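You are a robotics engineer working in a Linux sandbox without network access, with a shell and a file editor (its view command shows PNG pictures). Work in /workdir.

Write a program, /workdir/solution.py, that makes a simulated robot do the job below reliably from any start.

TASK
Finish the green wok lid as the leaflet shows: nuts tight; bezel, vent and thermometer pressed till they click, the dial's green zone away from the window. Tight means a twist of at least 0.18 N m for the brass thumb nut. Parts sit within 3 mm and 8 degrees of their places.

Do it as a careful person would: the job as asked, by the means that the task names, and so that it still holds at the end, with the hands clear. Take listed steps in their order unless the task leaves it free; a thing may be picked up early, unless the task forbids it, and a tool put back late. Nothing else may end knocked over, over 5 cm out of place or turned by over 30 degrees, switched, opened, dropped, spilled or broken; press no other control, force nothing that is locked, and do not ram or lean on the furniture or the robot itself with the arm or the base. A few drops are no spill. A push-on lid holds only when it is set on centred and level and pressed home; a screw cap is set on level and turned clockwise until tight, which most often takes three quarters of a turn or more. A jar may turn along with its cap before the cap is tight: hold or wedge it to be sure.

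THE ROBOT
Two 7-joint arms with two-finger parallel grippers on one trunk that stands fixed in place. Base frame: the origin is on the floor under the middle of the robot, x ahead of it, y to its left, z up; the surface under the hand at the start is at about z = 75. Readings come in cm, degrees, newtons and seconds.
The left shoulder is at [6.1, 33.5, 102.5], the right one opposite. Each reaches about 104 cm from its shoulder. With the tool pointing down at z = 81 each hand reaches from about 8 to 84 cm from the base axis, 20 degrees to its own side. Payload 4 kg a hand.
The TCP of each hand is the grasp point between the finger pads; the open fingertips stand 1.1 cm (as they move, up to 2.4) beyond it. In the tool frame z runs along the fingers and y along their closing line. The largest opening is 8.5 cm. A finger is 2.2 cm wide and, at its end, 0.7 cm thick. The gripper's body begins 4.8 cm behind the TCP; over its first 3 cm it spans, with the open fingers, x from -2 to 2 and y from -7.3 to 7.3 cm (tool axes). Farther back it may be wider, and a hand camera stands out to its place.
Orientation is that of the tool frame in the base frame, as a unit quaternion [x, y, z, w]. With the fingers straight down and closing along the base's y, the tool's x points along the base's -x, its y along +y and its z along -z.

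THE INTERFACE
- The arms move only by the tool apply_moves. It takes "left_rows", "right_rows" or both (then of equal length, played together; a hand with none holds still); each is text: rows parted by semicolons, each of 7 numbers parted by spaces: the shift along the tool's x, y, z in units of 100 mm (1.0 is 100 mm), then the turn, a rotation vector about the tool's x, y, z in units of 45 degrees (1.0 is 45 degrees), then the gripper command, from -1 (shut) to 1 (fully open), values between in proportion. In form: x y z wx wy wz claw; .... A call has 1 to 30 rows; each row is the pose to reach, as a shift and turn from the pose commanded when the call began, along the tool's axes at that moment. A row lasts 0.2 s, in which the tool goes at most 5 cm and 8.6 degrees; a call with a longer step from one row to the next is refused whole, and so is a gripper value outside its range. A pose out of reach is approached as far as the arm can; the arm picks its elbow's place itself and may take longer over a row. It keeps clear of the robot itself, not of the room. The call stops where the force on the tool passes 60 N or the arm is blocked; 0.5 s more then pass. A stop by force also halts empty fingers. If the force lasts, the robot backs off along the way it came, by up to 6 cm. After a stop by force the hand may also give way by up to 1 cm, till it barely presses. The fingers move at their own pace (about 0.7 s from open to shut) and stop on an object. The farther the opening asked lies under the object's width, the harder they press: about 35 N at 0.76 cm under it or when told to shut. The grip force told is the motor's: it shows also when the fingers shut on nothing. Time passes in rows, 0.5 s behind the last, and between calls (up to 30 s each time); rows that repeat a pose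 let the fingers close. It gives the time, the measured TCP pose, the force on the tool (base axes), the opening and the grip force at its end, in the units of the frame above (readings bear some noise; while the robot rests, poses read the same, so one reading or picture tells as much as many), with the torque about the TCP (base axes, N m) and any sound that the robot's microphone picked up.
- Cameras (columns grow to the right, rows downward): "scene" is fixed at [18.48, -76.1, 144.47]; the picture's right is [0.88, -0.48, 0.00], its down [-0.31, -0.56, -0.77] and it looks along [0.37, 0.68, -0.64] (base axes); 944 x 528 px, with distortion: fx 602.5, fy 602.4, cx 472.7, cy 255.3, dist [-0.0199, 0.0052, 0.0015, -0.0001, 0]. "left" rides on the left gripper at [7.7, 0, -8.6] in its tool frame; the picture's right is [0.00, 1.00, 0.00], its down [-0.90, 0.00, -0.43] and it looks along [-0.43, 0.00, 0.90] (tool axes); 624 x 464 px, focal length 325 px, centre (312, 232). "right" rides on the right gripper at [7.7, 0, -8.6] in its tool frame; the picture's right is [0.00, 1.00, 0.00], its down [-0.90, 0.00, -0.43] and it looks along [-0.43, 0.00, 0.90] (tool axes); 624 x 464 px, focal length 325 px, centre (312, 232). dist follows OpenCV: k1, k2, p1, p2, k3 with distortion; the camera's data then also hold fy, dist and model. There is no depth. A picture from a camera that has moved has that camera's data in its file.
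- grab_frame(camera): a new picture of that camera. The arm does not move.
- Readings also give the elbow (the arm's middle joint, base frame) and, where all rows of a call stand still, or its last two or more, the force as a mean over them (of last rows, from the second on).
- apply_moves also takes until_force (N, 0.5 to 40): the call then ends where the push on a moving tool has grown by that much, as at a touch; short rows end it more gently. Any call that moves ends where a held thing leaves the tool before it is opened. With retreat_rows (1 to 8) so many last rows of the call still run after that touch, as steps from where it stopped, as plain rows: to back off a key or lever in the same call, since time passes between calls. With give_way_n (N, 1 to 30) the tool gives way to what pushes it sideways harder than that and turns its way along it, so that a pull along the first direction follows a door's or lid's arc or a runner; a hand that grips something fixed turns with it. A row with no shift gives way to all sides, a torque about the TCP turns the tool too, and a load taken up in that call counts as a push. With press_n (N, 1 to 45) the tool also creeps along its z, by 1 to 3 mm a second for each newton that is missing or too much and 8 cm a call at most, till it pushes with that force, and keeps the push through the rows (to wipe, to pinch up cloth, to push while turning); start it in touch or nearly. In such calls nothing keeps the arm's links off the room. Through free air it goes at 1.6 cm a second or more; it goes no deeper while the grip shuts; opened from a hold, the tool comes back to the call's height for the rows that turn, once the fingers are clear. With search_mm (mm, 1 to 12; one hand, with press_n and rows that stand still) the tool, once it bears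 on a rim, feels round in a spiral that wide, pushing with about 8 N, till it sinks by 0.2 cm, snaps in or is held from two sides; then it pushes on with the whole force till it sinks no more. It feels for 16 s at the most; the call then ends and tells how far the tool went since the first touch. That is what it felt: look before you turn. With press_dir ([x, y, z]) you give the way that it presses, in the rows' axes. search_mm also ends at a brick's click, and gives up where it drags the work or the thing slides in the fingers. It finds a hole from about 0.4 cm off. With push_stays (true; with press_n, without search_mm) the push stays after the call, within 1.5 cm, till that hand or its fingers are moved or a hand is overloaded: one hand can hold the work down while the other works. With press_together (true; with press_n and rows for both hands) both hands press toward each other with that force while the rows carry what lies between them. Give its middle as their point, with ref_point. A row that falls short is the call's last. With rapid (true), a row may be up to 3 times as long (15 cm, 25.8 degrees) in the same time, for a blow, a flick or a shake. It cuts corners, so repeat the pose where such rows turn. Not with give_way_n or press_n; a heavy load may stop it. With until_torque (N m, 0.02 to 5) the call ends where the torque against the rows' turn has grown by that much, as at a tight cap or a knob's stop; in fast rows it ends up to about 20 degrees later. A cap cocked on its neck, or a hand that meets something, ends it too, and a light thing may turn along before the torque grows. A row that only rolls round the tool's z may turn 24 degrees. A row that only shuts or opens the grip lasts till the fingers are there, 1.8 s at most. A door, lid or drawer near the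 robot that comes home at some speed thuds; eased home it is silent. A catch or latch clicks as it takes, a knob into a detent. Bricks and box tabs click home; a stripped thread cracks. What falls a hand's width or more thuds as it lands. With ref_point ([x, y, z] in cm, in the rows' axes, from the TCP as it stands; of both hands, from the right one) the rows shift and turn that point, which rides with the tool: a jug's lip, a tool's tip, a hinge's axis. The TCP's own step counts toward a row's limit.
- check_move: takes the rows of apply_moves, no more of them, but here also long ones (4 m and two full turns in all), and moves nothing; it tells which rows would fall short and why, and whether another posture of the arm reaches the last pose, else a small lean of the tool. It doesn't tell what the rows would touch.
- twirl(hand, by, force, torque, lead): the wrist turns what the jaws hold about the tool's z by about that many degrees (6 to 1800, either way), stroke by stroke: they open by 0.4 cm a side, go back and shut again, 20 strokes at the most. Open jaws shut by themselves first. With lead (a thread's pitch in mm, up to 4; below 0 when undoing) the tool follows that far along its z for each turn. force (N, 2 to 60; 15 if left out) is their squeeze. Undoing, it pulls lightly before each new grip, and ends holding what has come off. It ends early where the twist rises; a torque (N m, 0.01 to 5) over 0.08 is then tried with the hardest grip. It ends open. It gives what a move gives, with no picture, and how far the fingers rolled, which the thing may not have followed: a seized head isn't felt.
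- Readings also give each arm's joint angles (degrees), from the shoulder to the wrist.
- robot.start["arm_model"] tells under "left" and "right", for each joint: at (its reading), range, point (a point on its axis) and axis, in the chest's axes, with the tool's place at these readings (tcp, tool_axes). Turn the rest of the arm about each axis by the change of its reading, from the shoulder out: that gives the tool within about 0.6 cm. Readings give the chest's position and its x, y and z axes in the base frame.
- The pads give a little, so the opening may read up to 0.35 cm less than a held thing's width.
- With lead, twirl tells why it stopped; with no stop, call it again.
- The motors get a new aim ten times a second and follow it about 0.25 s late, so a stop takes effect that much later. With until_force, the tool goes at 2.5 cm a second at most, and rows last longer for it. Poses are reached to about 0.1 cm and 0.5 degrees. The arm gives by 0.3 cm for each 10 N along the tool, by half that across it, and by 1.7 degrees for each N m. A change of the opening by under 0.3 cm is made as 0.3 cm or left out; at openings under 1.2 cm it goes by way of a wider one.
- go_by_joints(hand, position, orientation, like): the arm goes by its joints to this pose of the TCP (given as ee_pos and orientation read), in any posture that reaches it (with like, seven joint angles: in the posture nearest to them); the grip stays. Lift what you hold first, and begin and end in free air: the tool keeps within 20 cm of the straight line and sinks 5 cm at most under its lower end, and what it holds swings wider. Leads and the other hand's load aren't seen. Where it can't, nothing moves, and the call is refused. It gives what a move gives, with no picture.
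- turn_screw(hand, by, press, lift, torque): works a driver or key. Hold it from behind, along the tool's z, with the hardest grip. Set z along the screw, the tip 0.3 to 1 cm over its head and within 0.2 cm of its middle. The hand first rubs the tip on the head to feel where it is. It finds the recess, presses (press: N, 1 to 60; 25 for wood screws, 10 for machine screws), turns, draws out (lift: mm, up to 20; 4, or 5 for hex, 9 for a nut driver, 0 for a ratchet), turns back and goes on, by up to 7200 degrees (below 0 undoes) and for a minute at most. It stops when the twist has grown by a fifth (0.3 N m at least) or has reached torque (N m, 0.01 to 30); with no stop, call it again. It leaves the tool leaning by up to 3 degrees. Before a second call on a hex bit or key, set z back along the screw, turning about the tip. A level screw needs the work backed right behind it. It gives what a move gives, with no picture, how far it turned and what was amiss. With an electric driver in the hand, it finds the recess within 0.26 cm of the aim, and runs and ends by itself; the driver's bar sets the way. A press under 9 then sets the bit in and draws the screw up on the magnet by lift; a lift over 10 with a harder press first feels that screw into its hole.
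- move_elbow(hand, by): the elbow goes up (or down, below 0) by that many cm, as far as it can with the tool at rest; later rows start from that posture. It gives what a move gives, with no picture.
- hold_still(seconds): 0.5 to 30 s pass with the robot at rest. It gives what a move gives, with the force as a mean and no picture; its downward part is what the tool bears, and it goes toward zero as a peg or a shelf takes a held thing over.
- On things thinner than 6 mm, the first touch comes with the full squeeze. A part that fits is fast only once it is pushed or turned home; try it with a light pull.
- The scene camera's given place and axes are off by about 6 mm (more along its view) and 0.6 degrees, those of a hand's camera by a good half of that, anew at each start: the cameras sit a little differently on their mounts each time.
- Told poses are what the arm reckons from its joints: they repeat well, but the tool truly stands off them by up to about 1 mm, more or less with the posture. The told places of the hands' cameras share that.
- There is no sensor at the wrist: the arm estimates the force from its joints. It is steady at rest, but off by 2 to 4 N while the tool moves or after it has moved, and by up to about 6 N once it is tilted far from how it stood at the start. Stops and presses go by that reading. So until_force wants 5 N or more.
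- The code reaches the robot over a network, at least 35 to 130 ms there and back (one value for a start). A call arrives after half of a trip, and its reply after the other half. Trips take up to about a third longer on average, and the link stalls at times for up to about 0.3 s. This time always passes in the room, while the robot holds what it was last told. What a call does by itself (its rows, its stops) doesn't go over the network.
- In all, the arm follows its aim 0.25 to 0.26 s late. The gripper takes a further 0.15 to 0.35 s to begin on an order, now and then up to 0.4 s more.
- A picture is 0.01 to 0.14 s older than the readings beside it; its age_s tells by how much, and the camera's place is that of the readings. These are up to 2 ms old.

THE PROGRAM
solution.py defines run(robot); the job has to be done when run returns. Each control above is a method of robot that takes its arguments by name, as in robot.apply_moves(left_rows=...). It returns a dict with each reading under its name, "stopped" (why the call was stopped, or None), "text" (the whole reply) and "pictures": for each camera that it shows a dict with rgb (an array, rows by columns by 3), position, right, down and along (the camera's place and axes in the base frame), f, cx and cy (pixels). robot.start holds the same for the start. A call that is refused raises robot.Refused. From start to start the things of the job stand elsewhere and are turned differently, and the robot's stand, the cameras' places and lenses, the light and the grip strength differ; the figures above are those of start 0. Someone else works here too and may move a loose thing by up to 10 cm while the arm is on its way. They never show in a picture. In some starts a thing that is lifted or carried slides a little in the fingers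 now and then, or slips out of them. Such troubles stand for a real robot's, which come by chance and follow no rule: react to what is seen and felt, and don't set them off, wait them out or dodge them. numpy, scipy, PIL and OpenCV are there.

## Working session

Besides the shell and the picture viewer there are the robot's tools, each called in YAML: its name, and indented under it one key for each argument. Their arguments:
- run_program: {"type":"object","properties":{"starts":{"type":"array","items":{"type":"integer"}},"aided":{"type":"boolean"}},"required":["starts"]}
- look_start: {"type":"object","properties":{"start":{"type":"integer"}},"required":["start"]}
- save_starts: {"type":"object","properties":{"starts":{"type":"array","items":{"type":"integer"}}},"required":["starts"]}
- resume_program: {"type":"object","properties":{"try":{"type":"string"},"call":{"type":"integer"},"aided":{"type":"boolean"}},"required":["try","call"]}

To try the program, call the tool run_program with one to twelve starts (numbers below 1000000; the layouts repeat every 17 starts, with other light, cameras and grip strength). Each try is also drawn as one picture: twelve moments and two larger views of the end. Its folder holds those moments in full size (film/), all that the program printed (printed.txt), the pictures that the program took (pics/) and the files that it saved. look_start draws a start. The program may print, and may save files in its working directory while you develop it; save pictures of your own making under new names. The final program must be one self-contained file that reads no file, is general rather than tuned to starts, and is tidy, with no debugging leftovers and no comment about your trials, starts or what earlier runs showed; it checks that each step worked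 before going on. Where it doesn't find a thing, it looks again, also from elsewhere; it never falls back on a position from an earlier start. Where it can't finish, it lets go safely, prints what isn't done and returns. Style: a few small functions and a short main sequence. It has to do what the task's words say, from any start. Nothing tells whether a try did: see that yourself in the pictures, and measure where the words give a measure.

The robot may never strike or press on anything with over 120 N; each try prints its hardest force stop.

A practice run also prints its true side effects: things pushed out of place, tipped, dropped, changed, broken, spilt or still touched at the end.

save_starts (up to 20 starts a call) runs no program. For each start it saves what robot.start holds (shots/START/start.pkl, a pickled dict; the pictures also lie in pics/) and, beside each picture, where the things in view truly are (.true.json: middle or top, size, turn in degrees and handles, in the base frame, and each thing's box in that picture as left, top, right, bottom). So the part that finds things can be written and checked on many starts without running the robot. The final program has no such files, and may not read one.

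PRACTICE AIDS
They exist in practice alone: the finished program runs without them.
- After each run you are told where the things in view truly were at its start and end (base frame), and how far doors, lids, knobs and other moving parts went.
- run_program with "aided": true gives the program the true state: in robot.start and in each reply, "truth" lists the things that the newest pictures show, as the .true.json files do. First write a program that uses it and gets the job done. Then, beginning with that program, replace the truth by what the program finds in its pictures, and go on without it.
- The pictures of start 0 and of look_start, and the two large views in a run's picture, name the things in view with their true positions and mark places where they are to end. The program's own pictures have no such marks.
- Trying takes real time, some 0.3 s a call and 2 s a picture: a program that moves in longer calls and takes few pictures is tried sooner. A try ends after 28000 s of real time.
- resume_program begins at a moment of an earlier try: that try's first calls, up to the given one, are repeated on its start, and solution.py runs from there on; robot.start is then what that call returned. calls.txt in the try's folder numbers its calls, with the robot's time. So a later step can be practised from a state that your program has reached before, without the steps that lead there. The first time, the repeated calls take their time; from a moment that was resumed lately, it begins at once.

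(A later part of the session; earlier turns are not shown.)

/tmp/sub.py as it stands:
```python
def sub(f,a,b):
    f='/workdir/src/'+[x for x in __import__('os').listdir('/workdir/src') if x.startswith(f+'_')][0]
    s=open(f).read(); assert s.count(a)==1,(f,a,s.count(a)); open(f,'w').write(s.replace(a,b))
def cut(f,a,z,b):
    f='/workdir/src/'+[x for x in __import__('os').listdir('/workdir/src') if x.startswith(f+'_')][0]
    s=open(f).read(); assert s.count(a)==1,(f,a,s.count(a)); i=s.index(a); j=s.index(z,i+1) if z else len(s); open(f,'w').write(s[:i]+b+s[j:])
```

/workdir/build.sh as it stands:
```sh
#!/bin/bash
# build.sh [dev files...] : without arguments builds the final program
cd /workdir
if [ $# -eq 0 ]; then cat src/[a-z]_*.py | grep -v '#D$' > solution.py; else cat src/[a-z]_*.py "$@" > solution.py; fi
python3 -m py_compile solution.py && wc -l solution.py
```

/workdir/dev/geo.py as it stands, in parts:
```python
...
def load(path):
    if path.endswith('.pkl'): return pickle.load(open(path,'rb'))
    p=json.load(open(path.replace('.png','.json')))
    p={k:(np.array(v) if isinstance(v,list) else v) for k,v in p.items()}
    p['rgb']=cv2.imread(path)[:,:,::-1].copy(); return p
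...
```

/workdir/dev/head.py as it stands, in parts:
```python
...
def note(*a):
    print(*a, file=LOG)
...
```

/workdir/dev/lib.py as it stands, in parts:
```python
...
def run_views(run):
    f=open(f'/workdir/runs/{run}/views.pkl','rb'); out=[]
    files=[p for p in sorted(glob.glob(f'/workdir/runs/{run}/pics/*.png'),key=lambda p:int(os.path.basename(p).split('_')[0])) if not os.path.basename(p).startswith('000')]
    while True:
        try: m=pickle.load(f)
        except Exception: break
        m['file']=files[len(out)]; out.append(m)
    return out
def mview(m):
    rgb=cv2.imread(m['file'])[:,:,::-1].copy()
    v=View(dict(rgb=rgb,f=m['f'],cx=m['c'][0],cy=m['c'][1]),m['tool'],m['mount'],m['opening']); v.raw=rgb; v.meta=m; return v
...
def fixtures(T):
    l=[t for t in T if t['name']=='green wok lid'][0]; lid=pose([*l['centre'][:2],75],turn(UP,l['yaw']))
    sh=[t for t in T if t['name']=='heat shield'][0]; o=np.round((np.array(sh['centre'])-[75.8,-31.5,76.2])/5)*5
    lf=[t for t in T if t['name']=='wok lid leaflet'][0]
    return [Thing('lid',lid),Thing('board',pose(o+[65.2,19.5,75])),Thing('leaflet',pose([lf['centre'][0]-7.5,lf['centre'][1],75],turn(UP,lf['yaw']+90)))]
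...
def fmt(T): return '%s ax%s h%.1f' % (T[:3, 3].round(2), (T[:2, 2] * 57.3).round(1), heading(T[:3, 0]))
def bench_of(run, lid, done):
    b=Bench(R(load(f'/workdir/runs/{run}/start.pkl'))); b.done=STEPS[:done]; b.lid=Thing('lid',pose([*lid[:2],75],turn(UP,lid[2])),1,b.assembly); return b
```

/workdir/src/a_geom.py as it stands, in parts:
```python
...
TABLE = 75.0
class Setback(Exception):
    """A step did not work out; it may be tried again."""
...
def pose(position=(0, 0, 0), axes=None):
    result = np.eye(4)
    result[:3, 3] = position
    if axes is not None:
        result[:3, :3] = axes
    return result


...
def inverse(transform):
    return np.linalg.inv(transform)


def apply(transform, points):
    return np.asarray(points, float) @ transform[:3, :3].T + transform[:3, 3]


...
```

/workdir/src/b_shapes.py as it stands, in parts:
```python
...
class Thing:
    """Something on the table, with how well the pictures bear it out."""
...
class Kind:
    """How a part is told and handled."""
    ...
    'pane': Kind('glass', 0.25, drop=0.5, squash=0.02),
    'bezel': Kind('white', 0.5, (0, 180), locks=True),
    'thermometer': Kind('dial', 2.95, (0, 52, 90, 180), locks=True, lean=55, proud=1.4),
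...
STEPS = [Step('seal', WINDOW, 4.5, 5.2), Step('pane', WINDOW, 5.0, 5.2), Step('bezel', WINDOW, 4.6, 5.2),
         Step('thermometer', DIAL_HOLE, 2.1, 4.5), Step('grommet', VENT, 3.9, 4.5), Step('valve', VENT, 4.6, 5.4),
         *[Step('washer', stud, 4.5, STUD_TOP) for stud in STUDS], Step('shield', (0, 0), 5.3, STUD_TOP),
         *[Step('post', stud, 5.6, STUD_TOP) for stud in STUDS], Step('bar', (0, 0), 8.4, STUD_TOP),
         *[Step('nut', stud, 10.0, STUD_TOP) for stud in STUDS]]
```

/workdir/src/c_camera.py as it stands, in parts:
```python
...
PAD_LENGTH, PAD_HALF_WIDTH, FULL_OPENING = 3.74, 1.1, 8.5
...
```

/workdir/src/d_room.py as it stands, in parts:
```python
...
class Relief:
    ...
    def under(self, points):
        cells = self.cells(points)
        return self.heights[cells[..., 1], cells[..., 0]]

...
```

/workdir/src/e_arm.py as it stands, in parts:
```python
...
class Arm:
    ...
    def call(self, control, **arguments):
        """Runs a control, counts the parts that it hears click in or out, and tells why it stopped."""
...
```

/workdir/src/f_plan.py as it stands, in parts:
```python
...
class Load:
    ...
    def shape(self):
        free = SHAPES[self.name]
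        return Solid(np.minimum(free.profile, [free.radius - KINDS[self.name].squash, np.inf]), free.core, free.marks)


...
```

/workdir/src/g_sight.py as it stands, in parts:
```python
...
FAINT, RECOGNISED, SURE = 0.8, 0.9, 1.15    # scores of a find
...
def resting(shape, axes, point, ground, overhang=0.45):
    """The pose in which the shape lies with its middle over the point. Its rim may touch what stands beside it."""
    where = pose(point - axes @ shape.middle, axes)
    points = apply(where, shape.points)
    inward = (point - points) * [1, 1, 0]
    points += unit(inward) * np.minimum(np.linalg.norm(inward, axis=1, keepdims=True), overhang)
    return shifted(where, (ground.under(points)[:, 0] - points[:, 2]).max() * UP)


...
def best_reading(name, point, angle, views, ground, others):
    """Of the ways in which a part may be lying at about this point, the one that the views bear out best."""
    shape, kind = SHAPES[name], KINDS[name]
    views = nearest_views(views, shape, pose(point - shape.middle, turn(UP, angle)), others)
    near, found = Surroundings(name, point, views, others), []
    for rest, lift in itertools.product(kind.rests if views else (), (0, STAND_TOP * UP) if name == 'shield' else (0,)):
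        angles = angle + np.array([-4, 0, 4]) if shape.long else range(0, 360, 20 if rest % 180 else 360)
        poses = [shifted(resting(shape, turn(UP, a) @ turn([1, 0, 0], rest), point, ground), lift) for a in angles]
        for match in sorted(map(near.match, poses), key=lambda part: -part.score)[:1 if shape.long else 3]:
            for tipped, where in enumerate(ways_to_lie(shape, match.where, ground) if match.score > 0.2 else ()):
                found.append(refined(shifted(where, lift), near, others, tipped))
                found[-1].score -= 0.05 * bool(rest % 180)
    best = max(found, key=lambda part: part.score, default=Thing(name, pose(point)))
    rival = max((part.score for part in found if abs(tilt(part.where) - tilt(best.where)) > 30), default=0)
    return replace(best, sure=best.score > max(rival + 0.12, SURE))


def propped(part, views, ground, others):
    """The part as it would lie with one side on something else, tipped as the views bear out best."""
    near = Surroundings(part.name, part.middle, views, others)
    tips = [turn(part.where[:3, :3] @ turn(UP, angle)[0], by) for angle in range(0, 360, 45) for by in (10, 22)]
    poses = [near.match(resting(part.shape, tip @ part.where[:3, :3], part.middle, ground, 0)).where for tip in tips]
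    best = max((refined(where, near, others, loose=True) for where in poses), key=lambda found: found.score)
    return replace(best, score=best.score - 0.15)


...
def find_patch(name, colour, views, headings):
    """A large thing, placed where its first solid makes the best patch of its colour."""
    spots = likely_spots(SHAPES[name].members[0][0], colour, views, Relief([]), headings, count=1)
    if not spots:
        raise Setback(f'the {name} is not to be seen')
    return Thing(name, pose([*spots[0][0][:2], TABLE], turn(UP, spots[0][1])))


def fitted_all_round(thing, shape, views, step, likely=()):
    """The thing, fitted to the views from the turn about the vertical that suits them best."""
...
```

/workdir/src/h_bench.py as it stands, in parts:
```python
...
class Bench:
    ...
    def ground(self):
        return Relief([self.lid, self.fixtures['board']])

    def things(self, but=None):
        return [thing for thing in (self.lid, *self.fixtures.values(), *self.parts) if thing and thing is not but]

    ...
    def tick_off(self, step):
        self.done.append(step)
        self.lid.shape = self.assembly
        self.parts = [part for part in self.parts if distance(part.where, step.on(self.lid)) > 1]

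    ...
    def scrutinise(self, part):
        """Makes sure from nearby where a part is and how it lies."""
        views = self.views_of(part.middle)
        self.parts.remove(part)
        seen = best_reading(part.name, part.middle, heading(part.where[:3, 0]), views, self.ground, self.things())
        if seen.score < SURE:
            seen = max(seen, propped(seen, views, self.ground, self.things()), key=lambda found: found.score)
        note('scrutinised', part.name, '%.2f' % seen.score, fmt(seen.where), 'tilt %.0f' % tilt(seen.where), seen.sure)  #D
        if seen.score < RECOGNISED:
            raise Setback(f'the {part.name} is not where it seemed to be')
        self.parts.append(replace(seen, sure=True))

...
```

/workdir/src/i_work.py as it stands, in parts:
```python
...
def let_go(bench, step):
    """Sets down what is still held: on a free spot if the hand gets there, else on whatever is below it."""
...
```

```bash
cd /workdir; python3 - <<'E'
exec(open('/tmp/sub.py').read())
sub('g',"""    return replace(best, sure=best.score > max(rival + 0.12, SURE))
""","""    on_lid = ground.under(point)[0] > TABLE + 3
    return replace(best, sure=best.score > max(rival + 0.12, SURE) and not on_lid)
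""")
sub('h',"        if seen.score < SURE:\n","        if not seen.sure:\n")
E
cat > /tmp/t59.py <<'E'
exec(open('dev/lib.py').read())
M=run_views('016_start59')
b=bench_of('016_start59',(60.35,-11.17,-90.1),8)
for i,m in enumerate(M):
    if i>60: print(i,m['side'],m['tool'][:3,3].round(0),end='; ')
print()
V=[mview(M[i]) for i in range(61,69)]
b.fixtures['board']=Thing('board',pose([60,14,75]))
lid=fitted_all_round(find_patch('lid','green',[mview(M[i]) for i in range(70,78)],(0,)),b.assembly,[mview(M[i]) for i in range(70,78)],10,[b.flat_lid]); b.lid=lid; print(lid.score,fmt(lid.where))
for idx in ([69,97],[78,79],[75,76,97]):
    views=[mview(M[i]) for i in idx]
    t=time.time()
    seen=best_reading('shield',np.array([62.8,-10.5,80.8]),85,views,b.ground,b.things())
    p=propped(seen,views,b.ground,b.things())
    print(idx,'%.2f'%seen.score,fmt(seen.where),seen.sure,'| %.2f'%p.score,fmt(p.where),p.middle,time.time()-t)
E
python3 /tmp/t59.py
```

```text
61 left [ 46.  31. 101.]; 62 left [ 46.   3. 101.]; 63 left [ 64.   9. 101.]; 64 left [ 64.  33. 101.]; 65 right [ 46. -31. 101.]; 66 right [ 46.  -3. 101.]; 67 right [ 64.  -9. 101.]; 68 right [ 64. -33. 101.]; 69 right [ 63. -10.  87.]; 70 left [ 50.  38. 101.]; 71 left [ 50.  10. 101.]; 72 left [ 68.  16. 101.]; 73 left [ 68.  40. 101.]; 74 right [ 50. -38. 101.]; 75 right [ 50. -10. 101.]; 76 right [ 68. -16. 101.]; 77 right [ 68. -40. 101.]; 78 right [ 61. -15.  88.]; 79 right [ 61. -11.  89.]; 80 left [ 47.  44. 101.]; 81 left [ 47.  16. 101.]; 82 left [ 65.  22. 101.]; 83 left [ 65.  46. 101.]; 84 right [ 47. -44. 101.]; 85 right [ 47. -16. 101.]; 86 right [ 65. -22. 101.]; 87 right [ 65. -46. 101.]; 88 right [ 63. -12.  88.]; 89 left [ 46.  31. 101.]; 90 left [ 46.   3. 101.]; 91 left [ 64.   9. 101.]; 92 left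 [ 64.  33. 101.]; 93 right [ 46. -31. 101.]; 94 right [ 46.  -3. 101.]; 95 right [ 64.  -9. 101.]; 96 right [ 64. -33. 101.]; 97 right [ 63. -10.  87.]; 98 left [ 50.  38. 101.]; 99 left [ 50.  10. 101.]; 100 left [ 68.  16. 101.]; 101 left [ 68.  40. 101.]; 102 right [ 50. -38. 101.]; 103 right [ 50. -10. 101.]; 104 right [ 68. -16. 101.]; 105 right [ 68. -40. 101.]; 106 right [ 60. -11.  89.]; 107 right [59. -7. 88.]; 
0.6515074419611718 [ 60.13 -11.11  75.01] ax[0. 0.] h-90.0
[69, 97] 0.96 [62.92 -9.99 80.76] ax[-25.3   6.1] h84.0 False | 1.00 [62.84 -9.98 80.75] ax[-16.1   5. ] h84.5 [62.802 -9.969 80.889] 1.3890221118927002
[78, 79] 0.70 [ 62.99 -10.82  80.93] ax[-26.6   6.1] h82.5 False | 0.84 [ 62.86 -10.59  81.1 ] ax[-17.5   4.5] h84.2 [ 62.811 -10.581  81.239] 1.3829972743988037
[75, 76, 97] 0.92 [ 63.01 -10.05  81.5 ] ax[-0. -0.] h85.2 False | 1.16 [ 62.71 -10.51  80.38] ax[-10.4   3.7] h84.5 [ 62.681 -10.5    80.531] 1.6222784519195557
```

```bash
cd /workdir; python3 - <<'E'
exec(open('/tmp/sub.py').read())
sub('g',"""    points = apply(where, shape.points)
    inward = (point - points) * [1, 1, 0]
""","""    points, core = apply(where, shape.points), np.append(shape.core, 0)
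    inward = (apply(where, np.clip(shape.points, -core, core) + shape.middle) - points) * [1, 1, 0]
""")
E
python3 /tmp/t59.py | tail -3; python3 - <<'E'
exec(open('/tmp/sub.py').read())
sub('g',"part.middle, ground, 0)).where for tip in tips]","part.middle, ground)).where for tip in tips]")
E
python3 /tmp/t59.py | tail -3
```

```text
[69, 97] 1.21 [ 62.82 -10.41  80.66] ax[-17.5   2.2] h84.4 False | 1.02 [ 62.85 -10.28  80.79] ax[-24.3   2.7] h84.1 [ 62.789 -10.277  80.927] 1.311357021331787
[78, 79] 1.15 [ 62.8  -10.55  80.74] ax[-15.8   0.6] h83.8 False | 0.80 [ 62.83 -10.65  80.96] ax[-21.7   1.2] h83.8 [ 62.771 -10.649  81.096] 1.3098454475402832
[75, 76, 97] 1.23 [ 62.81 -10.4   80.81] ax[-17.8   1.1] h83.9 False | 0.90 [ 62.77 -10.46  80.69] ax[-22.    2.1] h84.2 [ 62.716 -10.453  80.828] 1.5908474922180176
[69, 97] 1.21 [ 62.82 -10.41  80.66] ax[-17.5   2.2] h84.4 False | 1.12 [ 62.79 -10.45  80.48] ax[-9.2  3.3] h84.4 [ 62.767 -10.437  80.623] 1.338860034942627
[78, 79] 1.15 [ 62.8  -10.55  80.74] ax[-15.8   0.6] h83.8 False | 1.28 [ 62.69 -10.54  80.21] ax[-9.3  5.3] h84.6 [ 62.667 -10.529  80.361] 1.3620235919952393
[75, 76, 97] 1.23 [ 62.81 -10.4   80.81] ax[-17.8   1.1] h83.9 False | 1.30 [ 62.7  -10.53  80.24] ax[-10.3   5.3] h84.6 [ 62.669 -10.512  80.382] 1.5955133438110352
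```

```bash
cd /workdir; python3 - <<'E'
exec(open('/tmp/sub.py').read())
sub('b',"'bezel': Kind('white', 0.5, (0, 180), locks=True),","'bezel': Kind('white', 0.5, (0, 90, 180), locks=True),")
E
nproc; (python3 /tmp/chain.py 1 12 bezel > /tmp/c1.txt &  python3 /tmp/chain.py 2 12 thermometer > /tmp/c2.txt & python3 /tmp/chain.py 3 14 nut post washer valve grommet > /tmp/c3.txt; wait); cat /tmp/c[123].txt
```

```text
2
8 bezel 90 [69.  3.] 29 l2:90@-170(0/0) l18:seat(61/30) 5s
8 bezel 180 [42. -8.] -17 r14:90@150(40/50) r19:seat(60/30) 4s
8 bezel 90 [79. 39.] 171 l22:0@-180(51/40) l6:seat(0/0) 8s
4 bezel 180 [ 69. -30.] -155 l14:90@180(60/30) r18:seat(61/30) 4s
1 bezel 90 [ 71. -26.] -161 r26:0@-64(40/50) l6:seat(0/0) 4s
11 bezel 180 [74. 32.] 80 l13:90@180(50/40) r18:seat(61/30) 4s
10 bezel 90 [36. 12.] 169 r20:seat(61/30) 1s
4 bezel 180 [39. 27.] -31 r13:90@180(50/40) l20:seat(61/30) 3s
2 bezel 90 [50. 16.] -26 l23:0@-109(30/60) l6:seat(0/0) 6s
6 bezel 180 [ 53. -42.] 4 l12:90@180(50/40) r19:seat(61/30) 4s
9 bezel 90 [41. 11.] 47 l23:seat(61/30) 1s
7 bezel 180 [74. 11.] -158 l14:90@180(50/40) r18:seat(61/30) 2s
14 thermometer 52 [49. 26.] -57 r8:seat(52/0) 5s
4 thermometer 90 [ 38. -19.] 147 l12:hole(41/50) l6:seat(20/20) 6s
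5 thermometer 180 [43. -6.] 151 l15:90@180(50/40) l12:hole(40/50) l7:seat(10/10) 8s
9 thermometer 52 [ 41. -25.] -132 l5:hole(25/30) r0:seat(0/0) 4s
8 thermometer 90 [55. 33.] 131 l12:hole(40/50) r1:seat(0/0) 1s
11 thermometer 180 [ 40. -39.] 163 l12:90@-160(50/40) r11:hole(41/50) r1:seat(0/0) 3s
9 thermometer 52 [76. 28.] 49 l7:hole(19/40) r1:seat(0/0) 2s
7 thermometer 90 [37. 28.] -54 r10:hole(41/50) r0:seat(0/0) 2s
4 thermometer 180 [46. 16.] 110 r13:90@180(50/40) l11:hole(51/40) l9:seat(20/20) 8s
7 thermometer 52 [ 38. -17.] -116 l6:seat(34/20) 4s
4 thermometer 90 [ 37. -17.] -86 r13:hole(41/50) r4:seat(10/10) 2s
13 thermometer 180 [38. -9.] 42 l14:90@180(50/40) r11:hole(41/50) r2:seat(0/0) 3s
13 grommet 47 [46. 25.] 120 l9:seat(37/10) 2s
1 grommet 90 [40. -6.] 82 l19:seat(40/50) 1s
4 grommet 180 [ 68. -32.] 51 r17:90@180(50/40) l19:seat(40/50) 3s
2 valve 40 [36. 40.] 17 l5:seat(30/10) 2s
2 valve 90 [ 70. -39.] 165 r23:seat(40/50) 1s
5 valve 180 [ 52. -34.] 148 l12:90@180(50/40) l19:seat(40/50) 4s
8 washer 90 [45. 11.] 17 l22:0@-172(30/60) l1:seat(0/0) 3s
15 post 100 [73. 13.] 156 r27:0@-42(40/60) l2:seat(0/0) 3s
3 post 180 [55. 22.] -134 r13:100@180(50/30) l23:0@62(40/60) r3:seat(10/10) 9s
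13 nut 90 [41. 29.] 52 l21:0@32(40/50) l1:seat(0/0) 2s
15 nut 180 [42. 17.] 15 r15:90@180(60/30) r21:0@123(40/50) r1:seat(0/0) 8s
8 grommet 47 [ 74. -19.] 112 r16:seat(38/10) 2s
6 grommet 90 [ 63. -25.] -25 r20:0@172(31/60) l1:seat(0/0) 1s
6 grommet 180 [43. 39.] 135 r15:90@180(50/40) l19:seat(40/50) 3s
```

```bash
cd /workdir; cat > dev/drop.py <<'E'

# recovery test: the fingers are opened at a random moment of the carry
import random
RNG = random.Random(); COUNT = [None]; DROPPED = {}; CUR = [None]
P_DROP = 0.55
_pick, _play, _mount = pick, Arm.play, mount
def pick(bench, plan):
    COUNT[0] = RNG.randint(2, 24) if CUR[0] not in DROPPED and RNG.random() < P_DROP else None
    DROPPED.setdefault(CUR[0], 0)
    _pick(bench, plan)
def play(self, tools, **options):
    if options: COUNT[0] = None if self.load else COUNT[0]
    if not self.load or COUNT[0] is None: return _play(self, tools, **options)
    if COUNT[0] >= len(tools):
        COUNT[0] -= len(tools); return _play(self, tools, **options)
    k, COUNT[0] = COUNT[0], None
    tools = np.concatenate([tools, [tools[-1]] * 3])[:min(k + 4, 30)]
    steps = inverse(self.tool) @ tools
    w = np.where(np.arange(len(steps)) >= k, self.load.width + 0.6, self.width)
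    rows = np.c_[steps[:, :3, 3] / 10, Rotation.from_matrix(steps[:, :3, :3]).as_rotvec(degrees=True) / 45, np.clip(2 * w / FULL_OPENING - 1, -1, 1)]
    name, self.load, self.width = self.load.name, None, w[-1]
    self.call('apply_moves', **{f'{self.side}_rows': ';'.join(' '.join(f'{v:.5f}' for v in r) for r in rows)})
    note('TESTDROP', name)
    raise Setback(f'the {name} was let fall for the test')
Arm.play = play
def mount(bench, step):
    CUR[0] = step
    if _mount(bench, step): return True
    note('FAILED', step.name); print('FAILED', step.name)
    if STEPS.index(step) > 5: return False
    let_go(bench, step); bench.tick_off(step); return True
_run2 = run
def run(robot):
    RNG.seed(str(robot.start['left_ee_pos']) + str(robot.start['right_ee_pos']) + str(robot.start['pictures']['left']['rgb'].sum()))
    _run2(robot)
E
./build.sh dev/head.py dev/drop.py
```

```text
1712 solution.py
```

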